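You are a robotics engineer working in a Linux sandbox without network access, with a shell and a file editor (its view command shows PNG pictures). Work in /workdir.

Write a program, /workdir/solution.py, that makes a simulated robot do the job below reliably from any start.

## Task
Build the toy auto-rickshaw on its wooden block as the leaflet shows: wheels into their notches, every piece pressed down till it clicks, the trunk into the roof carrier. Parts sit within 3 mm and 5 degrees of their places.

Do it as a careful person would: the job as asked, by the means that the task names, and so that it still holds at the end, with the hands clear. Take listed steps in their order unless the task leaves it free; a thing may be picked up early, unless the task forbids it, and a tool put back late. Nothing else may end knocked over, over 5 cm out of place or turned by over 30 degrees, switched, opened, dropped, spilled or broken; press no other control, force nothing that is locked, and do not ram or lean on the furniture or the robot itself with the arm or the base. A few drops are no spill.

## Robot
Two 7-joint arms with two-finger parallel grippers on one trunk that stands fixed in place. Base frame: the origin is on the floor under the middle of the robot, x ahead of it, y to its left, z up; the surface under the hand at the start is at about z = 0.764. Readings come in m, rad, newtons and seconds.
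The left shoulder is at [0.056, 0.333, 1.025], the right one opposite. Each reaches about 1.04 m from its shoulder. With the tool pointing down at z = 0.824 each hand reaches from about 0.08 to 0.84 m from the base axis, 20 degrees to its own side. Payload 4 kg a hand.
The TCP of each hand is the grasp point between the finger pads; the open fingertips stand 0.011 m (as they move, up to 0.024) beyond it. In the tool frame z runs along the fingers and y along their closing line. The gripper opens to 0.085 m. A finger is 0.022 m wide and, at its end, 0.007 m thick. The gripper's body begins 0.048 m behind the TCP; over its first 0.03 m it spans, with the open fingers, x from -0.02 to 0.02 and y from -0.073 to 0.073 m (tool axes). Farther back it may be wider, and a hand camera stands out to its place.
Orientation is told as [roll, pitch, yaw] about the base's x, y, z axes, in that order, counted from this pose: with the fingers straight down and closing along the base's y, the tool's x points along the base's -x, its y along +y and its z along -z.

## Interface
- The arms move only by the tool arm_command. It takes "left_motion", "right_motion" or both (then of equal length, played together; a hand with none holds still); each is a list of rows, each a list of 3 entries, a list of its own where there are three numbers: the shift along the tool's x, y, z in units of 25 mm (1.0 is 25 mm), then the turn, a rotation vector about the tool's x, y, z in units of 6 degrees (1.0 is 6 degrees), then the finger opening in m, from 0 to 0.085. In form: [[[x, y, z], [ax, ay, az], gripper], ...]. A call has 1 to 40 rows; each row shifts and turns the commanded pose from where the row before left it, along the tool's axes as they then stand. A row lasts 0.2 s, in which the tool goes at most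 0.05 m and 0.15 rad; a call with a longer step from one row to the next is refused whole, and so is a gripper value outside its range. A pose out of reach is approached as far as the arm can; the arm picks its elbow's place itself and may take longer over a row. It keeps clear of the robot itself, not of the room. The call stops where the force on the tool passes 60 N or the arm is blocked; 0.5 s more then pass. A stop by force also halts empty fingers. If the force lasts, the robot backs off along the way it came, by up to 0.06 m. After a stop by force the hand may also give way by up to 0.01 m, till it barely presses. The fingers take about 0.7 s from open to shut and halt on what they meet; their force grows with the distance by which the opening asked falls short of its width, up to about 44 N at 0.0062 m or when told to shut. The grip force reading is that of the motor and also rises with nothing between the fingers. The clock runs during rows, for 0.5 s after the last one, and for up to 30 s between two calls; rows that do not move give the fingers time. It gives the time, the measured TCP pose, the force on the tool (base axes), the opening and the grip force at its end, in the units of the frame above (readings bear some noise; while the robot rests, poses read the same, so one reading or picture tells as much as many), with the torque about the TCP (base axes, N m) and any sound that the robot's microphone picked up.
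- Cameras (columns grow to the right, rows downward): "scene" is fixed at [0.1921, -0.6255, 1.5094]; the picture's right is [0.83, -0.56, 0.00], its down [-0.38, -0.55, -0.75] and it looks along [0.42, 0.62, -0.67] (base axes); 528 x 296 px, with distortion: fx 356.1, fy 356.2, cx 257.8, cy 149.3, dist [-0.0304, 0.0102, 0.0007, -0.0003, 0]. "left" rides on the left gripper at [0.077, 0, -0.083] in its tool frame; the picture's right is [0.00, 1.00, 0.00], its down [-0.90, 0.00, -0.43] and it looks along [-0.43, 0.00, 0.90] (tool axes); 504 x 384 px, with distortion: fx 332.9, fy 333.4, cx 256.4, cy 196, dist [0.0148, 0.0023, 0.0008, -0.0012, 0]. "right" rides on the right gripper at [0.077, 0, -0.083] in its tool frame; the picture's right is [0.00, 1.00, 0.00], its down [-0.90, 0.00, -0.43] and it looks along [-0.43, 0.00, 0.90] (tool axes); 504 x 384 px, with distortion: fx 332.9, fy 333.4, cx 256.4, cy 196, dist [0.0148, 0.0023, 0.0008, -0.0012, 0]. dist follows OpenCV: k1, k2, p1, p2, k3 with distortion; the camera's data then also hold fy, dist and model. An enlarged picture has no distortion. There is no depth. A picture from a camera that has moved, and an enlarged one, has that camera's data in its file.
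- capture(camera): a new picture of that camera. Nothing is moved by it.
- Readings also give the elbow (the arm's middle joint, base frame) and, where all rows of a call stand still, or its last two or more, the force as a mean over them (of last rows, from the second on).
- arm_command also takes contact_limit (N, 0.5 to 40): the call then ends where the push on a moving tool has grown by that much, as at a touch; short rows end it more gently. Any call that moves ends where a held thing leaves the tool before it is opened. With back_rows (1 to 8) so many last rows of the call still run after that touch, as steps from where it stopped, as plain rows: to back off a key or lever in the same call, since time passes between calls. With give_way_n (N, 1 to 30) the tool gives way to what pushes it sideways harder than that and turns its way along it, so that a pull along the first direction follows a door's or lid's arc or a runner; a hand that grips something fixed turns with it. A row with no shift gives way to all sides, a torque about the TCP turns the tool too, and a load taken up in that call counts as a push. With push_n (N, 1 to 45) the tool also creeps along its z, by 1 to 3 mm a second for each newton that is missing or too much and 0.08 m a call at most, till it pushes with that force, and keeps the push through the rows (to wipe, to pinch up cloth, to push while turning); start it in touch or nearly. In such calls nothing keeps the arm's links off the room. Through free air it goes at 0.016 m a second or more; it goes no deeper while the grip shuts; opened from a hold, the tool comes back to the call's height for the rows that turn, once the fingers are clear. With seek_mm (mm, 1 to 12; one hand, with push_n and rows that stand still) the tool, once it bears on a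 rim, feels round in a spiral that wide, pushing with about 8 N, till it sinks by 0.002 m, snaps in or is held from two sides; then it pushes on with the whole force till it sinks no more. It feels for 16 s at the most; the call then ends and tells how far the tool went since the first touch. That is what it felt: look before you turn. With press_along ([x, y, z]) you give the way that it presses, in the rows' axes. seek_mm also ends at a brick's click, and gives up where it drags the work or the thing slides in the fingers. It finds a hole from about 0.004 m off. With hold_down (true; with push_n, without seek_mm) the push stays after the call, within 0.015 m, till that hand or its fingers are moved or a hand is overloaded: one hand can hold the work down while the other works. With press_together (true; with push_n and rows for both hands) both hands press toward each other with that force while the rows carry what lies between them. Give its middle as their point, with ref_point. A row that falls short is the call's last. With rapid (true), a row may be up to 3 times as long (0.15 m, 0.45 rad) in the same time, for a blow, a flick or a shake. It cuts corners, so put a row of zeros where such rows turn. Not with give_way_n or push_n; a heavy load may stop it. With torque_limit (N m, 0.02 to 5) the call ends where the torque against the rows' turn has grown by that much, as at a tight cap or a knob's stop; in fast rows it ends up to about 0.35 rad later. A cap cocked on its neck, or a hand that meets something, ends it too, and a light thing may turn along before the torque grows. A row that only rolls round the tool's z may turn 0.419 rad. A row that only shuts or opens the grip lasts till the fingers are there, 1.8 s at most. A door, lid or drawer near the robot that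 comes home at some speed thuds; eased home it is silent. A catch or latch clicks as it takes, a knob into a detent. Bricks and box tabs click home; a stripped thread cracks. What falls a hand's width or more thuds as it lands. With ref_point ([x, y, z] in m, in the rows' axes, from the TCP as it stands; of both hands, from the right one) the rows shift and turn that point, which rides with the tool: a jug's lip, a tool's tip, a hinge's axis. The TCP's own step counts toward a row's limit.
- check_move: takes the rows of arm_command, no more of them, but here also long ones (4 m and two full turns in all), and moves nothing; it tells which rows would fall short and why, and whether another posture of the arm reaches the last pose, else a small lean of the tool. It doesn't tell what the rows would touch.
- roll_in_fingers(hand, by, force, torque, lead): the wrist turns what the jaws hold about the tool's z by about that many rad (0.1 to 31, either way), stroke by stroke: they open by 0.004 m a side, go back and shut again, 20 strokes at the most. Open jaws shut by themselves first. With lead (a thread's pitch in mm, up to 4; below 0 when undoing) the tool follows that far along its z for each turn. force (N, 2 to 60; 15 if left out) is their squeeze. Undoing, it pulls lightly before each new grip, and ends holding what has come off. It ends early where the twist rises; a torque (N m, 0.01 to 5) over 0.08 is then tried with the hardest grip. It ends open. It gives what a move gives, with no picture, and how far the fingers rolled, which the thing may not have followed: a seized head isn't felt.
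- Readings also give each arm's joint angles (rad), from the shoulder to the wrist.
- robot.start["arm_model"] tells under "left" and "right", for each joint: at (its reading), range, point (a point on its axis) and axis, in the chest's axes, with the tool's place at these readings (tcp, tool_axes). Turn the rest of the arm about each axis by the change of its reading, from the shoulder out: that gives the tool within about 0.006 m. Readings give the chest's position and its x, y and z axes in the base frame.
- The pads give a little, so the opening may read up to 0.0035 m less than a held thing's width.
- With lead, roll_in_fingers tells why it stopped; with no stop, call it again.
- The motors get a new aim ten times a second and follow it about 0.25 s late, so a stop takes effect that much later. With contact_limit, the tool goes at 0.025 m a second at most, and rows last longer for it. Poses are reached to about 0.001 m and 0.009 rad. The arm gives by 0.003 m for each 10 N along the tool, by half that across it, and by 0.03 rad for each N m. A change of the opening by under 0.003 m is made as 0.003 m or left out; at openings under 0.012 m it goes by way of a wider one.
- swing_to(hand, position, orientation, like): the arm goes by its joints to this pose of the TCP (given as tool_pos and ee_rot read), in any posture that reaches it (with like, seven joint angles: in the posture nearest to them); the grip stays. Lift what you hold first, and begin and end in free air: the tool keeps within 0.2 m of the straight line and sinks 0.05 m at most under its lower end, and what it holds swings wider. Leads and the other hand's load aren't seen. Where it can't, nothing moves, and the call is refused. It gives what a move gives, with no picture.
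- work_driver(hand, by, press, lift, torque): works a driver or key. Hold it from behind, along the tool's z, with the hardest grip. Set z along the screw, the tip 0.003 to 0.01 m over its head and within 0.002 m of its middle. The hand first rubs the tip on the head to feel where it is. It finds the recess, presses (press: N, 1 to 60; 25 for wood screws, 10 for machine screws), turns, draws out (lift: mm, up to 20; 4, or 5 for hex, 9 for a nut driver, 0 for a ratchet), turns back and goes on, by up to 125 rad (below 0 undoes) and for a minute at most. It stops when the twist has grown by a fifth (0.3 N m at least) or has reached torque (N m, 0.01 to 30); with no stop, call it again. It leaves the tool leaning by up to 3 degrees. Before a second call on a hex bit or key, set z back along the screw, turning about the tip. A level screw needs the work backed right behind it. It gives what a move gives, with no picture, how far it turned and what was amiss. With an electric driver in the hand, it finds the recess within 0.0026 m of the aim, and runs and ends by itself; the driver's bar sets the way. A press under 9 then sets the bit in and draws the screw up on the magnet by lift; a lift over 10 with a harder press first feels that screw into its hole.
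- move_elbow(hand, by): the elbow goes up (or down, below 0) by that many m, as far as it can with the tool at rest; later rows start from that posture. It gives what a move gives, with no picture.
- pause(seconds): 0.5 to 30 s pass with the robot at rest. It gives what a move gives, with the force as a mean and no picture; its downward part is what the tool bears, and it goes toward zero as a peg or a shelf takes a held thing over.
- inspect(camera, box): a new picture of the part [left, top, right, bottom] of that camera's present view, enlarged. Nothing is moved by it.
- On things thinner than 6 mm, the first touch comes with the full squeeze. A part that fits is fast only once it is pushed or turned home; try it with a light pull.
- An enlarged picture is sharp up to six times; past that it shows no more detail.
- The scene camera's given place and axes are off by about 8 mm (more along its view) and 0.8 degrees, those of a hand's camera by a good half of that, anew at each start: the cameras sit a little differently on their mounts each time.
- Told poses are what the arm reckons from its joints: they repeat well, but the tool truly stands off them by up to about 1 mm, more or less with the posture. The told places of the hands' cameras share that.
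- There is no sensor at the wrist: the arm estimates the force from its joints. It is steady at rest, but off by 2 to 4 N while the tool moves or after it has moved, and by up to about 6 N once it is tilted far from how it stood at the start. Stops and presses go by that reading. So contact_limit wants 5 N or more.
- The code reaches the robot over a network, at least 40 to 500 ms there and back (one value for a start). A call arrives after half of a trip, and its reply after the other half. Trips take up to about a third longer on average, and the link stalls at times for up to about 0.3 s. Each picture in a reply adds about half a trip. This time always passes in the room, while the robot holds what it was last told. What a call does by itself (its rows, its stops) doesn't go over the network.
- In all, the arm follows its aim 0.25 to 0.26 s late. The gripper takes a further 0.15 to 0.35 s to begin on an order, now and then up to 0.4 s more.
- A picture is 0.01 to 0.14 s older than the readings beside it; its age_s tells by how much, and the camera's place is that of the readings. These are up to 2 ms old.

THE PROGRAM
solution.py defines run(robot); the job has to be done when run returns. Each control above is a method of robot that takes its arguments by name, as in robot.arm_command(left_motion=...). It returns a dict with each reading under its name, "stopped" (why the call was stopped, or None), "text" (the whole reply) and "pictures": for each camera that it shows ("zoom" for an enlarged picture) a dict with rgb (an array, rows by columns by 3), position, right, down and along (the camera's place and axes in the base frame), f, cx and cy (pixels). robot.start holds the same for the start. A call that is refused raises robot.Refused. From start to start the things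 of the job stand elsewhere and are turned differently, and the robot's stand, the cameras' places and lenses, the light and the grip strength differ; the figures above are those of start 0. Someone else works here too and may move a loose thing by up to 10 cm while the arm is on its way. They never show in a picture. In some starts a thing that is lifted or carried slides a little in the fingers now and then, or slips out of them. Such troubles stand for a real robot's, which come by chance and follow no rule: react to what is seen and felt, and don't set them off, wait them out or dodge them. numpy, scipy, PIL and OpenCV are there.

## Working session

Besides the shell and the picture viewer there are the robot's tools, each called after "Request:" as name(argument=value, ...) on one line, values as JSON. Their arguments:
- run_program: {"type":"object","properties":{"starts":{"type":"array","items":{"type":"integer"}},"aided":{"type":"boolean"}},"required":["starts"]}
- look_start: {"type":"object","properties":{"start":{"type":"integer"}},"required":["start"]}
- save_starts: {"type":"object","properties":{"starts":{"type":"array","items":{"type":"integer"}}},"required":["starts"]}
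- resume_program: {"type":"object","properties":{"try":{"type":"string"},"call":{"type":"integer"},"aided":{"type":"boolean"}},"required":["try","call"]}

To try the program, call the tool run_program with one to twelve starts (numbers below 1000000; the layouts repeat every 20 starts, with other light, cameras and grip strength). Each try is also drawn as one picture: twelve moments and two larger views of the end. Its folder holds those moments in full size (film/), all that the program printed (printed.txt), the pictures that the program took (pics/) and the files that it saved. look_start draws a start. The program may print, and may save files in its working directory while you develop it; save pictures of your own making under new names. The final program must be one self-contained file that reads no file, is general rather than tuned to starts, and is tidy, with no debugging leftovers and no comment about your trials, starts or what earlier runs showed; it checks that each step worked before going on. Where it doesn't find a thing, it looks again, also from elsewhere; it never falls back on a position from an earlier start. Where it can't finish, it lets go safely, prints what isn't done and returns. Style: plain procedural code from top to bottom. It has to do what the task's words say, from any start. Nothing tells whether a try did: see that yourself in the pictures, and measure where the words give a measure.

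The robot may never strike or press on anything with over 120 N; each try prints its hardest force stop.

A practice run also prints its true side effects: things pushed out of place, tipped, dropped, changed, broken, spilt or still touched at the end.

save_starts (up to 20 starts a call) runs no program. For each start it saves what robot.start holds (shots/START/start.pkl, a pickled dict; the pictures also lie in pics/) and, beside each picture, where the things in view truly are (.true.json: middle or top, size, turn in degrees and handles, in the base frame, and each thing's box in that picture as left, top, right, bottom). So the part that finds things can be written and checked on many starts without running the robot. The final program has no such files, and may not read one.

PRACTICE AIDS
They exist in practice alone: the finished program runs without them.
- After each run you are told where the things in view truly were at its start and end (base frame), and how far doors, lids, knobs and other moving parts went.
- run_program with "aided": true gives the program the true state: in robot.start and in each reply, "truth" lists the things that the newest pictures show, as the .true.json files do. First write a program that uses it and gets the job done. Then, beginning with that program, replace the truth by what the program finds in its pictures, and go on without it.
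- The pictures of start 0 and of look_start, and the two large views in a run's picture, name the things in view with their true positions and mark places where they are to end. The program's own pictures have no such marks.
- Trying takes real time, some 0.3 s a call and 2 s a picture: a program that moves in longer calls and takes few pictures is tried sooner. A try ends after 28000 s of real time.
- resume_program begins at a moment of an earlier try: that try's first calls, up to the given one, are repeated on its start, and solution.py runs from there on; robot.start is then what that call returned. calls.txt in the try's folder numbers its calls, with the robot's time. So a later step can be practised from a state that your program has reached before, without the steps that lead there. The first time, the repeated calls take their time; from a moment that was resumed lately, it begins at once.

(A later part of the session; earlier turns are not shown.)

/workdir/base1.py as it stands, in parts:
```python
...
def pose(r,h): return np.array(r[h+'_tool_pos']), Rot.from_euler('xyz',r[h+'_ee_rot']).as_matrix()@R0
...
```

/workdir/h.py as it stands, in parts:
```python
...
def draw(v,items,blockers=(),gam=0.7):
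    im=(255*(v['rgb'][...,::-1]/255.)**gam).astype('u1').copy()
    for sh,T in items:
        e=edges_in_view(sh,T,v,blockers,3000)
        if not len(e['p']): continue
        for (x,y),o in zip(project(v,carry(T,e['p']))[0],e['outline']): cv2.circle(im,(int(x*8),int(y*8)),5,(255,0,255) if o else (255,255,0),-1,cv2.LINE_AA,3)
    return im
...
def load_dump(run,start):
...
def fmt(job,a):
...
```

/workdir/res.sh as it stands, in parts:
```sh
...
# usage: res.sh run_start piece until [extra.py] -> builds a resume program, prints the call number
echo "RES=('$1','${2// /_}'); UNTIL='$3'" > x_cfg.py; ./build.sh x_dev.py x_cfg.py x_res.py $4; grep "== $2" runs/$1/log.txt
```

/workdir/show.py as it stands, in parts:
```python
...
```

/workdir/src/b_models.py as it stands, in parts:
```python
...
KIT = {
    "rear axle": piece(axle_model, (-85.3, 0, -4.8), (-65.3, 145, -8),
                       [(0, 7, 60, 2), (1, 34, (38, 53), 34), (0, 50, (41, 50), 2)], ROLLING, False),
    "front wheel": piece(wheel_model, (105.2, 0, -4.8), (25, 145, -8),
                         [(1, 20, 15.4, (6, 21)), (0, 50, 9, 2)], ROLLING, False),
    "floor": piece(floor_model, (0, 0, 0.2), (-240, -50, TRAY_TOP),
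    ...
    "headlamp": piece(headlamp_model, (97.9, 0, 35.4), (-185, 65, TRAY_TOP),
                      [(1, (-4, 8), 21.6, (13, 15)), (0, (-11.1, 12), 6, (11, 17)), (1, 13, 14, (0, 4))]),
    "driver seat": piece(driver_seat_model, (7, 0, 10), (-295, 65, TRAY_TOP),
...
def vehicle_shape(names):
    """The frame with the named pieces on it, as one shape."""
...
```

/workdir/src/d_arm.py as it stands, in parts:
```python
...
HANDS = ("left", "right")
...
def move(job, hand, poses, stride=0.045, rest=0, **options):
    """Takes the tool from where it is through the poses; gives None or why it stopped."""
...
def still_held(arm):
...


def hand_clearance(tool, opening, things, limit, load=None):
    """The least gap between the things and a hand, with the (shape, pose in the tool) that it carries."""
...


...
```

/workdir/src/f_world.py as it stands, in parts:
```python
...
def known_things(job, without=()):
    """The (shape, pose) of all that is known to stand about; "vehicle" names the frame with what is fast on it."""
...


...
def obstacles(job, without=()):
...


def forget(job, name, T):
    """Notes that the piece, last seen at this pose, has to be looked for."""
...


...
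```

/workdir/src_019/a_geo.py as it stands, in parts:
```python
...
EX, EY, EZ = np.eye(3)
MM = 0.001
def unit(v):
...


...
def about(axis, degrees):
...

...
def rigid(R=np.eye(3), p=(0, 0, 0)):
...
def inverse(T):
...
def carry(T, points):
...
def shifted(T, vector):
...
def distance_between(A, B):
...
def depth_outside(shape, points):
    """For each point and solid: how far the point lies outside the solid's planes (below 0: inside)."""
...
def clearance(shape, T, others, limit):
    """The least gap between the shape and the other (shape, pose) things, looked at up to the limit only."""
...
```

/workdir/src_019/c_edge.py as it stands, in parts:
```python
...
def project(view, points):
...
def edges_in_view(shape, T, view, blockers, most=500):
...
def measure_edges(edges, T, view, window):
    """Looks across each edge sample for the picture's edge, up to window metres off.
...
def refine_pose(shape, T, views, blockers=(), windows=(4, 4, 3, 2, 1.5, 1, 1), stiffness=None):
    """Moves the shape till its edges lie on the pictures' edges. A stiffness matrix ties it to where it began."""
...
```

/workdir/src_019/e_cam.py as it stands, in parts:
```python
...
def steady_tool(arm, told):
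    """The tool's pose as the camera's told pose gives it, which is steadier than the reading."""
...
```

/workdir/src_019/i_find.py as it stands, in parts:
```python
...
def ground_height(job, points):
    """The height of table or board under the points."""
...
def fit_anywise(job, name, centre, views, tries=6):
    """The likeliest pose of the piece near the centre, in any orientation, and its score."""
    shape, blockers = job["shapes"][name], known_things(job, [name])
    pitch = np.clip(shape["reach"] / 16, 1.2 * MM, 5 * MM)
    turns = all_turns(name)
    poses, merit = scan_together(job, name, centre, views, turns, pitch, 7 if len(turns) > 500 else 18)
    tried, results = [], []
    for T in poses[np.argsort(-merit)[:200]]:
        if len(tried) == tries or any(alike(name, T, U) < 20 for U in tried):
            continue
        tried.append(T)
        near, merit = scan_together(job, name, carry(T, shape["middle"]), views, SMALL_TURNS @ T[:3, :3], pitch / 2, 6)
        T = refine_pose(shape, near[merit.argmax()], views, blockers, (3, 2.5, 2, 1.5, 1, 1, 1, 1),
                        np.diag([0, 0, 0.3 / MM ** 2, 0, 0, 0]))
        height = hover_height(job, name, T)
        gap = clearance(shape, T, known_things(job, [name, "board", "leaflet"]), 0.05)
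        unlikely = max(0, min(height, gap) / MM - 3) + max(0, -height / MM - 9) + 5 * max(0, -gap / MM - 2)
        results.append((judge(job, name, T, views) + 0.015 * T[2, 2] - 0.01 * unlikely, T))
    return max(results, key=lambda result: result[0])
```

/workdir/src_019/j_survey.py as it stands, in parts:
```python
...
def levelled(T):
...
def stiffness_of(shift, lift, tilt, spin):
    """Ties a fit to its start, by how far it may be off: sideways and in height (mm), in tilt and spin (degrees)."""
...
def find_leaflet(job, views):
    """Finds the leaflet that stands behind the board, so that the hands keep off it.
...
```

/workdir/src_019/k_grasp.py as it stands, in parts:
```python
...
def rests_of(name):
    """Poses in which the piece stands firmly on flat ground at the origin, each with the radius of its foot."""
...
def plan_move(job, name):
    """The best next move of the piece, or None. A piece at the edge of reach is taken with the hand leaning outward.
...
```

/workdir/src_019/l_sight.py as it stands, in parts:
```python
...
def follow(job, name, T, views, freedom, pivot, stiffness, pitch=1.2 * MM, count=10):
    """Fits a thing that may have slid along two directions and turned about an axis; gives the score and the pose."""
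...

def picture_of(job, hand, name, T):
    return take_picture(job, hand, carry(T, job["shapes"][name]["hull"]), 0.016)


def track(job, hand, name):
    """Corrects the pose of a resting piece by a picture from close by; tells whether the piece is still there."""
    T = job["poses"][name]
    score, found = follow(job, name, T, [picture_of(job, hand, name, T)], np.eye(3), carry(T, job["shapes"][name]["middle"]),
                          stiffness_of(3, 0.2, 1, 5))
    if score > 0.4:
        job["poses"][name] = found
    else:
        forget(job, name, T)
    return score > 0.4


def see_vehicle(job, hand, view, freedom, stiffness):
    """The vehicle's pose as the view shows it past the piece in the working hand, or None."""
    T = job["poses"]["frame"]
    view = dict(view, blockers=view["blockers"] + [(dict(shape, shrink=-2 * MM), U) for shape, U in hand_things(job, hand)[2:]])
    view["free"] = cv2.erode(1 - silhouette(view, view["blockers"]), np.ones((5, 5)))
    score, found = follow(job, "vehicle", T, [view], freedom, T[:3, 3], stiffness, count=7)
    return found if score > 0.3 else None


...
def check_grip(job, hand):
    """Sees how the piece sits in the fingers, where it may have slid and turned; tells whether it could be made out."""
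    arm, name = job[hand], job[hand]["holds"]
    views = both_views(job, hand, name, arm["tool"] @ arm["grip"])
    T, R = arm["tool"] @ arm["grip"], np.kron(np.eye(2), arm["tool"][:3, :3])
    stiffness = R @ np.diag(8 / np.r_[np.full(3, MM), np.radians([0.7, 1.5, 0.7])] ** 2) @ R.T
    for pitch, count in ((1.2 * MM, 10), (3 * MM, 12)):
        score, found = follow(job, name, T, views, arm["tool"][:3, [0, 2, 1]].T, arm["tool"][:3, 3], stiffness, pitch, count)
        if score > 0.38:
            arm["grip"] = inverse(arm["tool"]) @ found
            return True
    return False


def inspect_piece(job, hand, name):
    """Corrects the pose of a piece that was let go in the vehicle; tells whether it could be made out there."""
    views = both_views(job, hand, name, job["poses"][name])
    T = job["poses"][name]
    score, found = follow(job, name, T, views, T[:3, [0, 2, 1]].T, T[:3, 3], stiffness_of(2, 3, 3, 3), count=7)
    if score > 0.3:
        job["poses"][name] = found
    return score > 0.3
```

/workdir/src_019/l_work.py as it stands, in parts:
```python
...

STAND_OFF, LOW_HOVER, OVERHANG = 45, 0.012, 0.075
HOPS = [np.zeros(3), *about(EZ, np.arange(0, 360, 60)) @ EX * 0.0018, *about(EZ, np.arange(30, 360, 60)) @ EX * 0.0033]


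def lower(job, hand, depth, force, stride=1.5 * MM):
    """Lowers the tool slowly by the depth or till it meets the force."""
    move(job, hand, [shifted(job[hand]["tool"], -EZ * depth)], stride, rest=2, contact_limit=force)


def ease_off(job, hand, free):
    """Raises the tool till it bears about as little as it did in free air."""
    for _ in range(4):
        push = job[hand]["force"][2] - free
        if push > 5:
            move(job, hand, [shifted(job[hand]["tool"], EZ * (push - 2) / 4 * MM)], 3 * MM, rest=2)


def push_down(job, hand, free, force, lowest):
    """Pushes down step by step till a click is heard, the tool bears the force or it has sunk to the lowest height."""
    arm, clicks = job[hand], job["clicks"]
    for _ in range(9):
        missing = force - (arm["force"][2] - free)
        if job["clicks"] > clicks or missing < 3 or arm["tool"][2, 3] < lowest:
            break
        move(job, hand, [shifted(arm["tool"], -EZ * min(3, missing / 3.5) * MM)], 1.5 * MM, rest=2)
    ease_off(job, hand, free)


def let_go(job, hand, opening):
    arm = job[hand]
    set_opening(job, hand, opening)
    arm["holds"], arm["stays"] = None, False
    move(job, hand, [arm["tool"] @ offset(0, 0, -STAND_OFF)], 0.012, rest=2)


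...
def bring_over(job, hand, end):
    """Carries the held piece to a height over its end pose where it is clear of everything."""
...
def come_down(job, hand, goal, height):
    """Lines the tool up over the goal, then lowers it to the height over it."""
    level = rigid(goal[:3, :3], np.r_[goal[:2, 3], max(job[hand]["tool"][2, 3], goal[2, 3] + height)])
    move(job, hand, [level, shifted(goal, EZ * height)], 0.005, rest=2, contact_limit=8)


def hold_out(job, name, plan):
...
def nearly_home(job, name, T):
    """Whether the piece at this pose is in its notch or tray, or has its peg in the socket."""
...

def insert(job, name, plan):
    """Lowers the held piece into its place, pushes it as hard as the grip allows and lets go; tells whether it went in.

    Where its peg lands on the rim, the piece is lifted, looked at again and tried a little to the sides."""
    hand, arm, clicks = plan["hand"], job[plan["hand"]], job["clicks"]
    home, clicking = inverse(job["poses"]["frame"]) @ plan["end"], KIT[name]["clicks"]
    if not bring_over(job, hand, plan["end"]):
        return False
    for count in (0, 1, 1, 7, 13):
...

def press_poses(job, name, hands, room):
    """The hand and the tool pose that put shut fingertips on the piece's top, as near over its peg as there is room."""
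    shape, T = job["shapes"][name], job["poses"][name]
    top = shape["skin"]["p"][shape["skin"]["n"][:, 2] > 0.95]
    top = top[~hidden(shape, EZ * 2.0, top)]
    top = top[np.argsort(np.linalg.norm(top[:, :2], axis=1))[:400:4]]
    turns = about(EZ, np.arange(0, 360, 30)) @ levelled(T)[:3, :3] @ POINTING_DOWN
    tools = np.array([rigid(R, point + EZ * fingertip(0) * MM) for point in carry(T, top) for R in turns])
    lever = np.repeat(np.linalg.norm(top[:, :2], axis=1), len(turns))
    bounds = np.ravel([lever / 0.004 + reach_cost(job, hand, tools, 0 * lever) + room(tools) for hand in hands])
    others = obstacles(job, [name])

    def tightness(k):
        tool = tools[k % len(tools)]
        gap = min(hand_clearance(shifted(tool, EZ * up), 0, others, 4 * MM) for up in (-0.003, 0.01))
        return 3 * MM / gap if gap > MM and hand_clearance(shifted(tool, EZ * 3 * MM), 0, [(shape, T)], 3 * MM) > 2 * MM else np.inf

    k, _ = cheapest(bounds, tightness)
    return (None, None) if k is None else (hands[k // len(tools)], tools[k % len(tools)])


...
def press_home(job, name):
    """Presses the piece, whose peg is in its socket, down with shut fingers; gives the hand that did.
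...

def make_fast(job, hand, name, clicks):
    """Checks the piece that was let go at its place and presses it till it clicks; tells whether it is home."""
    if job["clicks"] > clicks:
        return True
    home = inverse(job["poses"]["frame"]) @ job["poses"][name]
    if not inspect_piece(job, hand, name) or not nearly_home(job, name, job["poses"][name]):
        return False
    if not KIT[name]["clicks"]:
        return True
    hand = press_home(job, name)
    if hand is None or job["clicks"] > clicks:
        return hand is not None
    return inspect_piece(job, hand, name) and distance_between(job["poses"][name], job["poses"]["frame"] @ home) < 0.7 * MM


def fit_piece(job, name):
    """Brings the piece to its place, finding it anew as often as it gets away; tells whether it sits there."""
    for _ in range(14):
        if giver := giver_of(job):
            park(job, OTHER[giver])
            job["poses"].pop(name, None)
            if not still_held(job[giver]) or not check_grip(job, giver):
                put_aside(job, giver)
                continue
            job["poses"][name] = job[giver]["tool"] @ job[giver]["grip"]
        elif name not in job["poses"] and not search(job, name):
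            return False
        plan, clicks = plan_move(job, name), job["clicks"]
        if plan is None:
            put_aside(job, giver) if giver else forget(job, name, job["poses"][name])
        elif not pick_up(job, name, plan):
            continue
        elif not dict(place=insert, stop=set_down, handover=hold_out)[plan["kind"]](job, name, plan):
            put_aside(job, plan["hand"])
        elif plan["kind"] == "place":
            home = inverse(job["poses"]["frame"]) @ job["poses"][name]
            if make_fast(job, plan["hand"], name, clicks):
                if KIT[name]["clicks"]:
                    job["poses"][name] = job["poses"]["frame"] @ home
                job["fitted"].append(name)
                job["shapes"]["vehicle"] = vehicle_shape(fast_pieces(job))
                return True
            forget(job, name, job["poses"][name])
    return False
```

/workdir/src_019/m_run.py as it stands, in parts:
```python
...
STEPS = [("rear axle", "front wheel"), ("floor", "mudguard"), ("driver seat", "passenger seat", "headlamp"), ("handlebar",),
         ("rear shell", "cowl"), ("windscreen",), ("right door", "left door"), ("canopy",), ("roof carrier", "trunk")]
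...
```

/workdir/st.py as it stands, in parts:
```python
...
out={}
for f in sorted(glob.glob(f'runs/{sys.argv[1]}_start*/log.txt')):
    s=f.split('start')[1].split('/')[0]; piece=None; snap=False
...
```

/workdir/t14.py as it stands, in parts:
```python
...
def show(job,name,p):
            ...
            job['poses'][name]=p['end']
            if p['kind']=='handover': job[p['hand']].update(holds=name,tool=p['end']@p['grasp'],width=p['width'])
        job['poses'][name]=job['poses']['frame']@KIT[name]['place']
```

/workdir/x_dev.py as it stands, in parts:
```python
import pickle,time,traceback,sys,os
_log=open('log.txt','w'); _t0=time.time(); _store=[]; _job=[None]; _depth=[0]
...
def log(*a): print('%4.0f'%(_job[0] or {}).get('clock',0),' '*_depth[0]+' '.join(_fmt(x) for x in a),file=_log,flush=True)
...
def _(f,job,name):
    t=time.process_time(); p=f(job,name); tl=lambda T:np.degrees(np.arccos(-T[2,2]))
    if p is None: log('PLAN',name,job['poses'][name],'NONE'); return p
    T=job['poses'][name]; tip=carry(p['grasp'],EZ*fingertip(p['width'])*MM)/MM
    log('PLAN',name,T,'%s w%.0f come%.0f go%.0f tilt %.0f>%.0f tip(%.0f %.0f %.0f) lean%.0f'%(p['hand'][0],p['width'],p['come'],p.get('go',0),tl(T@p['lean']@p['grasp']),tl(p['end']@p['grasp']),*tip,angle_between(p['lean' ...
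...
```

```bash
cd /workdir && cat > t20.py <<'E'
# bundle: per-solid / per-socket shifts of the seated parts from the 'vehicle' views of a run
from h import *
import re
run=sys.argv[1]; items=[]
for r in sorted(glob.glob(f'runs/{run}_start*')):
    s=int(r.split('start')[1]); job,V=load_dump(run,s)
    ids=sorted({int(x) for l in open(r+'/log.txt') for x,sc in re.findall(r' [lr](\d+) (\d\.\d\d)\(',l) if float(sc)>0.3})
    cnt={}
    for i in ids:
        v=V[i]; F=v['poses']['frame']
        key=(len(v['fitted']),v['hand'])
        if np.abs(F[:3,:3]@F[:3,:3].T-np.eye(3)).max()>1e-5 or cnt.get(key,0)>=2: continue
        cnt[key]=cnt.get(key,0)+1
        names=tuple(n for n in v['fitted'] if KIT[n]['clicks'])
        held=[(v['holds'],steady_tool(job[v['hand']],v['told'])@v['grip'])] if v['holds'] else [(v['other'][2],v['other'][0]@v['other'][3])] if v['other'][2] else []
        bl=[(dict(job['shapes'][n],shrink=-2*MM),T) for n,T in held]+[(job['shapes'][n],T) for n,T in v['poses'].items() if n not in names+('frame',)]
        sh=vehicle_shape(names); U=refine_pose(sh,F,[v],bl,(3,2,1.5,1,1,.7),stiffness_of(2,2,.1,.3))
        e=edges_in_view(sh,U,v,bl,2500)
        if len(e['p'])<60: continue
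        pts,nrm,gap,st,sc=measure_edges(e,U,v,2.2*MM); nrm=nrm@U[:3,:3]
        labels=[]; rims=[]
        for n in ('frame',)+names:
            so,ri=(frame_model if n=='frame' else KIT[n]['model'])(); sft=np.zeros(3) if n=='frame' else KIT[n]['place'][:3,3]
            labels+=[(n,k if n!='frame' else 0) for k in range(len(so))]; rims+=[((n,100+k//4),a+sft,b+sft) for k,(a,b,*_) in enumerate(ri)]
        own=[labels[k] for k in np.abs(depth_outside(sh,e['p'])).argmin(1)]
        for lab,a,b in rims:
            dd=np.linalg.norm(np.cross(e['p']-a,unit(b-a)),axis=1)
            for k in np.flatnonzero((dd<.05*MM)&((e['p']-a)@(b-a)>0)&((e['p']-b)@(a-b)>0)): own[k]=lab
        items.append((e['p']/MM,nrm,gap/MM,st,own,(nrm*e['out']).sum(1)))
labs=sorted({l for it in items for l in it[4]}); ix={l:k for k,l in enumerate(labs)}; NL=4*len(labs); N=NL+6*len(items); x=np.zeros(N)
import scipy.sparse as sp
Js=[]
for j,(p,n,g,st,own,o) in enumerate(items):
    k=np.array([ix[l] for l in own]); cols=np.c_[4*k[:,None]+np.arange(4),np.tile(NL+6*j+np.arange(6),(len(k),1))]
    Js.append(sp.csr_matrix((np.c_[n,o,n,np.cross(p,n)/100].ravel(),cols.ravel(),np.arange(len(k)+1)*10),(len(k),N)))
J=sp.vstack(Js); g=np.concatenate([it[2] for it in items]); st=np.concatenate([it[3] for it in items])
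pri=np.r_[np.concatenate([[1e6]*3+[50] if l==('frame',0) else [20,20,20,20] for l in labs]),np.tile([5,5,5,300,300,100],len(items))]
for tol in (1.5,1,.7,.5,.5,.4,.4):
    w=st*tol**2/(tol**2+(g-J@x)**2)**2*0.2; x=np.linalg.solve((J.T@J.multiply(w[:,None])).toarray()+np.diag(pri),J.T@(g*w))
cnt=np.bincount([ix[l] for it in items for l in it[4]])
print(len(items),'views')
for l in labs:
    d=x[4*ix[l]:4*ix[l]+4]
    if cnt[ix[l]]>250 and (np.abs(d).max()>.3 or l[1]>=100 or l[1]==0):
        so=(frame_model if l[0]=='frame' else KIT[l[0]]['model'])()[0]
        print('%-14s %3d'%l,np.round([so[l[1]]['corners'].min(0)/MM,so[l[1]]['corners'].max(0)/MM]).T.astype(int).ravel().tolist() if l[1]<100 else 'rim',cnt[ix[l]],np.round(d,1))
E
OMP_NUM_THREADS=1 timeout 550 python t20.py 019
```

```text
197 views
canopy           0 [-12, 154, -57, 57, 0, 11] 3078 [-0.1 -0.1 -0.1 -0. ]
cowl             0 [-8, 8, -42, 42, 40, 49] 2303 [-0.1  0.   0.3 -0. ]
cowl             3 [7, 9, -40, 40, 32, 38] 1485 [-0.2  0.1 -0.3  0.6]
cowl           100 rim 368 [-0.2 -0.   0.2  0.2]
driver seat      0 [-8, 8, -13, 13, 4, 20] 5227 [-0.1 -0.1 -0.2  0.1]
floor            0 [-55, 55, -55, 55, 0, 9] 24701 [-0.1 -0.  -0.2  0. ]
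floor            2 [-15, -11, -26, 26, 8, 41] 9867 [-0.  -0.   0.4 -0.1]
floor          100 rim 1980 [-0.2  0.  -0.1  0. ]
floor          101 rim 1217 [-0.   0.  -0.1 -0. ]
floor          102 rim 585 [0. 0. 0. 0.]
floor          103 rim 323 [0.  0.1 0.  0. ]
floor          104 rim 1508 [ 0.1  0.1  0.1 -0. ]
floor          105 rim 4781 [-0.1 -0.1  0.2  0. ]
floor          106 rim 7414 [-0.   0.   0.3  0.2]
frame            0 [-50, 55, -36, 36, -16, 0] 27890 [ 0. -0. -0. -0.]
frame          100 rim 1673 [-0.1 -0.  -0.2 -0. ]
frame          101 rim 960 [ 0.   0.  -0.2  0.1]
handlebar        0 [-4, 4, -5, 5, 1, 50] 2260 [ 0.   0.1 -0.1  0. ]
headlamp         0 [-11, 8, -11, 11, 3, 25] 4494 [0.1 0.  0.5 0. ]
mudguard         0 [-9, 48, -18, 18, 25, 35] 8331 [ 0.  -0.1 -0.  -0. ]
mudguard         3 [48, 68, -18, 18, 18, 35] 5042 [ 0.2 -0.1 -0.4  0.1]
mudguard       100 rim 584 [0.2 0.  0.1 0.1]
passenger seat   0 [-19, 15, -30, 30, 4, 18] 6404 [-0.   0.   0.4  0.1]
passenger seat   1 [-19, -16, -30, 30, 21, 52] 3889 [-0.1  0.2  0.5 -0. ]
rear shell       0 [-10, 10, -55, 55, 51, 89] 11165 [-0.1  0.2 -0.1 -0. ]
rear shell       1 [-10, 10, -55, 55, 17, 51] 3964 [ 0.2  0.  -0.  -0.3]
rear shell       5 [-11, -9, -53, 53, 42, 47] 3080 [-0.1  0.   0.5  0.6]
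rear shell      10 [10, 42, -55, -50, 51, 89] 2538 [-0.4  0.   0.   0.2]
rear shell      11 [10, 42, 50, 55, 51, 89] 1672 [-0.8 -0.2  0.1 -0.1]
rear shell     100 rim 1126 [0.  0.  0.1 0.1]
right door       0 [-43, 43, -2, 2, 0, 81] 5484 [-0.1  0.3  0.4  0. ]
right door       2 [-42, 42, -3, 3, 20, 26] 2224 [-0.   0.2  0.4 -0.4]
windscreen       0 [-3, 3, -41, 41, 0, 6] 2655 [-0.2  0.2  0.5 -0.2]
```

```bash
cd /workdir && python - <<'E'
def sub(f,a,b):
    s=open(f).read(); assert s.count(a)==1,(f,a,s.count(a)); open(f,'w').write(s.replace(a,b))
def between(f,a,b,new):
    s=open(f).read(); i=s.index(a); j=s.index(b,i); open(f,'w').write(s[:i]+new+s[j:])
f='src/l_sight.py'
sub(f,'''def picture_of(''','''def borne_out(score, expected, found):
    """Whether a fit is to be trusted; a lower score will do where the thing is found just where it was expected."""
    return score > (0.22 if distance_between(expected, found) < 0.0025 else 0.4)


def picture_of(''')
sub(f,'''    if score > 0.4:
        job["poses"][name] = found
    else:
        forget(job, name, T)
    return score > 0.4
''','''    if borne_out(score, T, found):
        job["poses"][name] = found
    else:
        forget(job, name, T)
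    return name in job["poses"]
''')
sub(f,'return found if score > 0.3 else None','return found if score > 0.13 else None')
between(f,'    for pitch, count in ((1.2','def inspect_piece','''    fits = []
    for pitch, count in ((1.2 * MM, 10), (3 * MM, 12)):
        if not fits or fits[0][0] < 0.4:
            fits.append(follow(job, name, T, views, arm["tool"][:3, [0, 2, 1]].T, arm["tool"][:3, 3], stiffness, pitch, count))
    score, found = max(fits, key=lambda fit: fit[0])
    if borne_out(score, T, found):
        arm["grip"] = inverse(arm["tool"]) @ found
    return borne_out(score, T, found)


''')
f='src/i_find.py'
sub(f,'''        unlikely = max(0, min(height, gap) / MM - 3) + max(0, -height / MM - 9) + 5 * max(0, -gap / MM - 2)
''','''        sinking = 9 if distance_between(T, job["poses"]["board"] @ KIT[name]["pocket"]) < 0.006 else 2.5
        unlikely = max(0, min(height, gap) / MM - 3) + 2 * max(0, -height / MM - sinking) + 5 * max(0, -gap / MM - 2)
''')
f='src/l_work.py'
between(f,'STAND_OFF, LOW_HOVER','def lower(','''STAND_OFF, LOW_HOVER, OVERHANG = 45, 0.012, 0.075
HOPS = [*np.zeros((2, 3)), *about(EZ, [0, 180, 60, 240, 120, 300]) @ EX * 0.0017, *about(EZ, np.arange(30, 360, 60)) @ EX * 0.003]


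''')
between(f,'def ease_off','def let_go','''def ease_off(job, hand, free):
    """Raises the tool till it bears about as little as it did in free air."""
    for _ in range(5):
        push = job[hand]["force"][2] - free
        if push > 5:
            move(job, hand, [shifted(job[hand]["tool"], EZ * (push - 2) / 2.2 * MM)], 4 * MM, rest=2)


def push_down(job, hand, free, force, lowest):
    """Pushes down step by step till a click is heard, the tool bears the force or it has sunk to the lowest height."""
    arm = job[hand]
    for _ in range(12):
        missing = force - (arm["force"][2] - free)
        if job["clicked"] or missing < 3 or arm["tool"][2, 3] < lowest:
            break
        move(job, hand, [shifted(arm["tool"], -EZ * min(4, missing / 2) * MM)], 1.5 * MM, rest=2)
    ease_off(job, hand, free)


''')
sub(f,'''    """Lines the tool up over the goal, then lowers it to the height over it."""''','''    """Lines the tool up over the goal, then lowers it to the height over it; tells whether the way was free."""''')
sub(f,'''    move(job, hand, [level, shifted(goal, EZ * height)], 0.005, rest=2, contact_limit=8)
''','''    move(job, hand, [level, shifted(goal, EZ * height)], 0.005, rest=2, contact_limit=8)
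    return job[hand]["tool"][2, 3] < goal[2, 3] + height + 0.004
''')
between(f,'def insert(','def press_poses','''def line_up(job, hand, home, hop):
    """Brings the held piece just over its place, as the cameras now show both; gives the tool's pose there or None."""
    arm = job[hand]
    if not still_held(arm) or not check_grip(job, hand):
        return None
    goal = shifted(job["poses"]["frame"] @ home @ inverse(arm["grip"]), hop)
    roomy = hand_clearance(goal, arm["width"], obstacles(job), MM) > -2 * MM - np.linalg.norm(hop)
    return goal if roomy and come_down(job, hand, goal, LOW_HOVER) else None


def feel_down(job, hand, name, goal):
    """Lowers the held piece and, where its peg gets past the rim, pushes as hard as the grip allows; tells whether it sank in."""
    arm, entry = job[hand], KIT[name]
    free, lever = arm["force"][2], np.linalg.norm((goal @ arm["grip"] - goal)[:2, 3])
    lower(job, hand, arm["tool"][2, 3] - goal[2, 3] + 0.002, 10 if entry["clicks"] else 5)
    firm = entry["clicks"] and entry["place"][0, 3] < OVERHANG and arm["tool"][2, 3] < goal[2, 3] + 0.0068
    push_down(job, hand, free, min(38, 0.6 / lever) if firm else 0, goal[2, 3] - 0.002)
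    return arm["tool"][2, 3] < goal[2, 3] + (0.0052 if entry["clicks"] else 0.003)


def insert(job, name, plan):
    """Puts the held piece into its place and lets go; tells whether it went in.

    Where it lands on the rim, it is lifted, looked at again and tried a little to the sides."""
    hand, arm = plan["hand"], job[plan["hand"]]
    home = inverse(job["poses"]["frame"]) @ plan["end"]
    if not bring_over(job, hand, plan["end"]) or line_up(job, hand, home, HOPS[0]) is None:
        return False
    for hop in HOPS:
        goal = line_up(job, hand, home, hop)
        if goal is None:
            return False
        sunk = feel_down(job, hand, name, goal)
        if job["clicked"] or (sunk and check_grip(job, hand) and nearly_home(job, name, arm["tool"] @ arm["grip"])):
            job["poses"][name] = job["poses"]["frame"] @ home
            let_go(job, hand, plan["go"])
            return True
        move(job, hand, [shifted(arm["tool"], EZ * max(0.005, goal[2, 3] + LOW_HOVER - arm["tool"][2, 3]))], 0.005, rest=2)
    return False


''')
between(f,'def make_fast','def fit_piece','''def make_fast(job, hand, name):
    """Checks the piece that was let go at its place and presses it till it clicks; tells whether it is home."""
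    home = inverse(job["poses"]["frame"]) @ job["poses"][name]
    for presses_left in (2, 1, 0):
        if job["clicked"]:
            return True
        if hand is None or not inspect_piece(job, hand, name) or not nearly_home(job, name, job["poses"][name]):
            return False
        if not KIT[name]["clicks"]:
            return True
        if presses_left:
            hand = press_home(job, name)
    return distance_between(job["poses"][name], job["poses"]["frame"] @ home) < MM


''')
sub(f,'plan, clicks = plan_move(job, name), job["clicks"]','plan, job["clicked"] = plan_move(job, name), False')
sub(f,'make_fast(job, plan["hand"], name, clicks)','make_fast(job, plan["hand"], name)')
sub('x_dev.py','tl=lambda T:np.degrees(np.arccos(-T[2,2]))','tl=lambda T:np.degrees(np.arccos(np.clip(-T[2,2],-1,1)))')
sub('x_dev.py','import pickle,time,traceback,sys,os','import pickle,time,traceback,sys,os,warnings\nwarnings.filterwarnings("ignore","Gimbal")\nCAP=2300')
sub('x_dev.py',"    t=time.process_time(); p=f(job,name);","    if job['clock']>CAP: raise RuntimeError('time cap')\n    t=time.process_time(); p=f(job,name);")
E
python - <<'E'
from h import *
job,V=load_dump('015',43); find_leaflet(job,[job['survey'][i] for i in(1,5,8)])
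print(fmt(job,job['poses']['headlamp']), job['poses']['headlamp'][:3,3], {n:fmt(job,T) for n,T in job['poses'].items() if distance_between(T,job['poses']['headlamp'])<0.12}, fmt(job,job['poses']['leaflet']))
c=carry(job['poses']['headlamp'],job['shapes']['headlamp']['middle'])
vs=[i for i in range(21,job['npics']) if V[i]['f']>450 and np.linalg.norm(project(V[i],c)[0]-V[i]['size']/2)<60]
print(vs)
cv2.imwrite('pics/t.png',np.hstack([draw(V[i],[(job['shapes']['headlamp'],job['poses']['headlamp'])]) for i in vs[:3]]))
print([ (np.round(T[2,:3],2),r) for T,r in rests_of('headlamp')])
E
```

```text
<97.0 81.9 -23.2|82.1 -37.1 -19.1> [ 0.57 -0.19  0.78] {'headlamp': '<97.0 81.9 -23.2|82.1 -37.1 -19.1>', 'roof carrier': '<145.9 186.3 -25.0|-2.3 2.6 86.2>'} <5.5 270.0 -41.2|60.0 -0.1 -0.7>
[27, 28, 29]
[(array([1., 0., 0.]), np.float64(0.008690048378309568)), (array([ 0.92, -0.  ,  0.4 ]), np.float64(0.01443214354251475)), (array([0.57, 0.81, 0.14]), np.float64(0.00941242692412059)), (array([ 0.57, -0.81,  0.14]), np.float64(0.009438355123702101)), (array([-0.  ,  0.95,  0.3 ]), np.float64(0.0159680477706126)), (array([0., 0., 1.]), np.float64(0.005971963115889663)), (array([-0.  , -0.95,  0.3 ]), np.float64(0.015995028612365913)), (array([-0.97,  0.09,  0.22]), np.float64(0.00483089220763867)), (array([-0.97, -0.09,  0.22]), np.float64(0.004812011377193428))]
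```

View /workdir/pics/t.png

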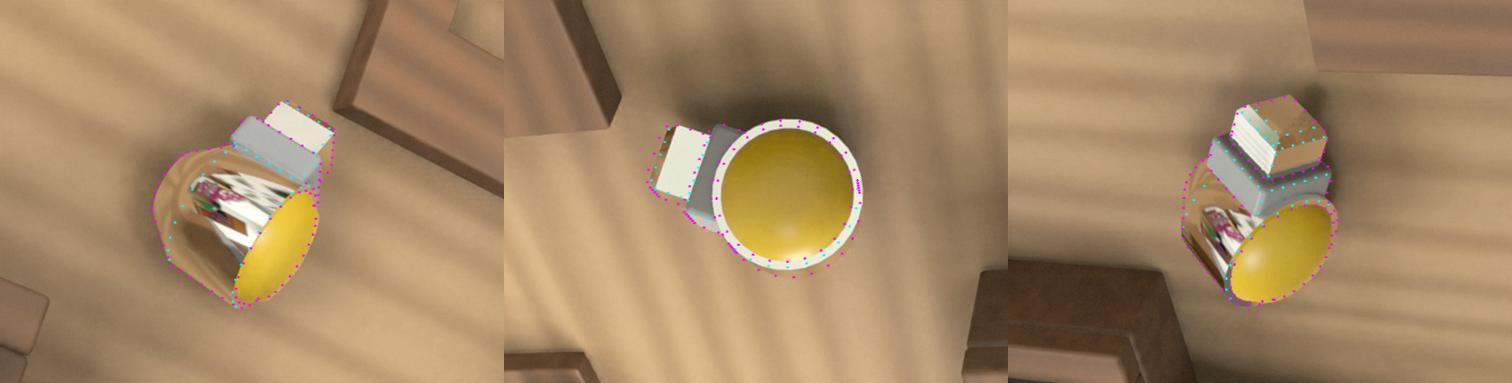

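```bash
cd /workdir && python - <<'E'
def sub(f,a,b):
    s=open(f).read(); assert s.count(a)==1,(f,a,s.count(a)); open(f,'w').write(s.replace(a,b))
sub('src/b_models.py','(1, 13, 14, (0, 4))]),','(1, 13, 14, (0, 4)),\n                       (2, 8, 6, (-7.3, 24.7))]),')
E
cat > t21.py <<'E'
# planner chains from every resting pose.  usage: t21.py seed part(0/1) [names]
from h import *
from t14 import show
seed=int(sys.argv[1]); rng=np.random.default_rng(seed)
job,V=load_dump('019',(107,109,113,114)[seed%4]); B=levelled(job['poses']['board']); L=job['poses']['leaflet']; F=levelled(job['poses']['frame'])
ORDER=list(itertools.chain(*STEPS))
for k,name in enumerate(ORDER):
    if (sys.argv[3:] and not any(a in name for a in sys.argv[3:])) or (sys.argv[2]!='a' and k%2!=int(sys.argv[2])): continue
    sh=job['shapes'][name]; rests=[r for r,_ in rests_of(name)]
    if name=='front wheel': rests.append(rigid(about(EX,90-27),EZ*0.0185))
    for rest in rests:
        job['poses']=dict(board=B,frame=F,leaflet=L)|{n:F@KIT[n]['place'] for n in ORDER[:k]}|{n:B@KIT[n]['pocket'] for n in ORDER[k+1:]}
        for _ in range(3000):
            p=carry(B,np.array([rng.uniform(-.4,.4),rng.uniform(-.2,.2),0])); p[2]=ground_height(job,p[None])[0]
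            T=rigid(about(EZ,rng.uniform(0,360)),p)@rest
            g=ground_height(job,carry(T,sh['hull']))
            if np.ptp(g)<1e-4 and abs(g[0]-p[2])<1e-4 and clearance(sh,T,known_things(job,['board']),0.01)>0.005: break
        job['poses'][name]=T; out=[]; t=time.time()
        for leg in range(5):
            p=plan_move(job,name); out.append(show(job,name,p).split('<')[0].replace('come','c').replace('go','g').replace('tilt ','t') if p else 'NONE')
            for h in HANDS: job[h]['holds']=None
            if not p or p['kind']=='place': break
            job['poses'][name]=p['end']
            if p['kind']=='handover': job[p['hand']].update(holds=name,tool=p['end']@p['grasp'],width=p['width'])
        for h in HANDS: job[h]['holds']=None
        ok=p and p['kind']=='place'
        print('ok ' if ok else 'BAD',name,np.round(rest[2,:3],1),np.round((inverse(B)@T)[:2,3]*1000),'|'.join(out) if not ok or 'handover' in ' '.join(out) else len(out),'%.0fs'%(time.time()-t),flush=True)
E
./build.sh x_dev.py; python -c "import solution"; rm -f log.txt
(OMP_NUM_THREADS=1 python t21.py 0 0 > o0.txt 2>&1 &) ; (OMP_NUM_THREADS=1 python t21.py 0 1 > o1.txt 2>&1 &) ; sleep 1; echo started
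```

```text
started
```

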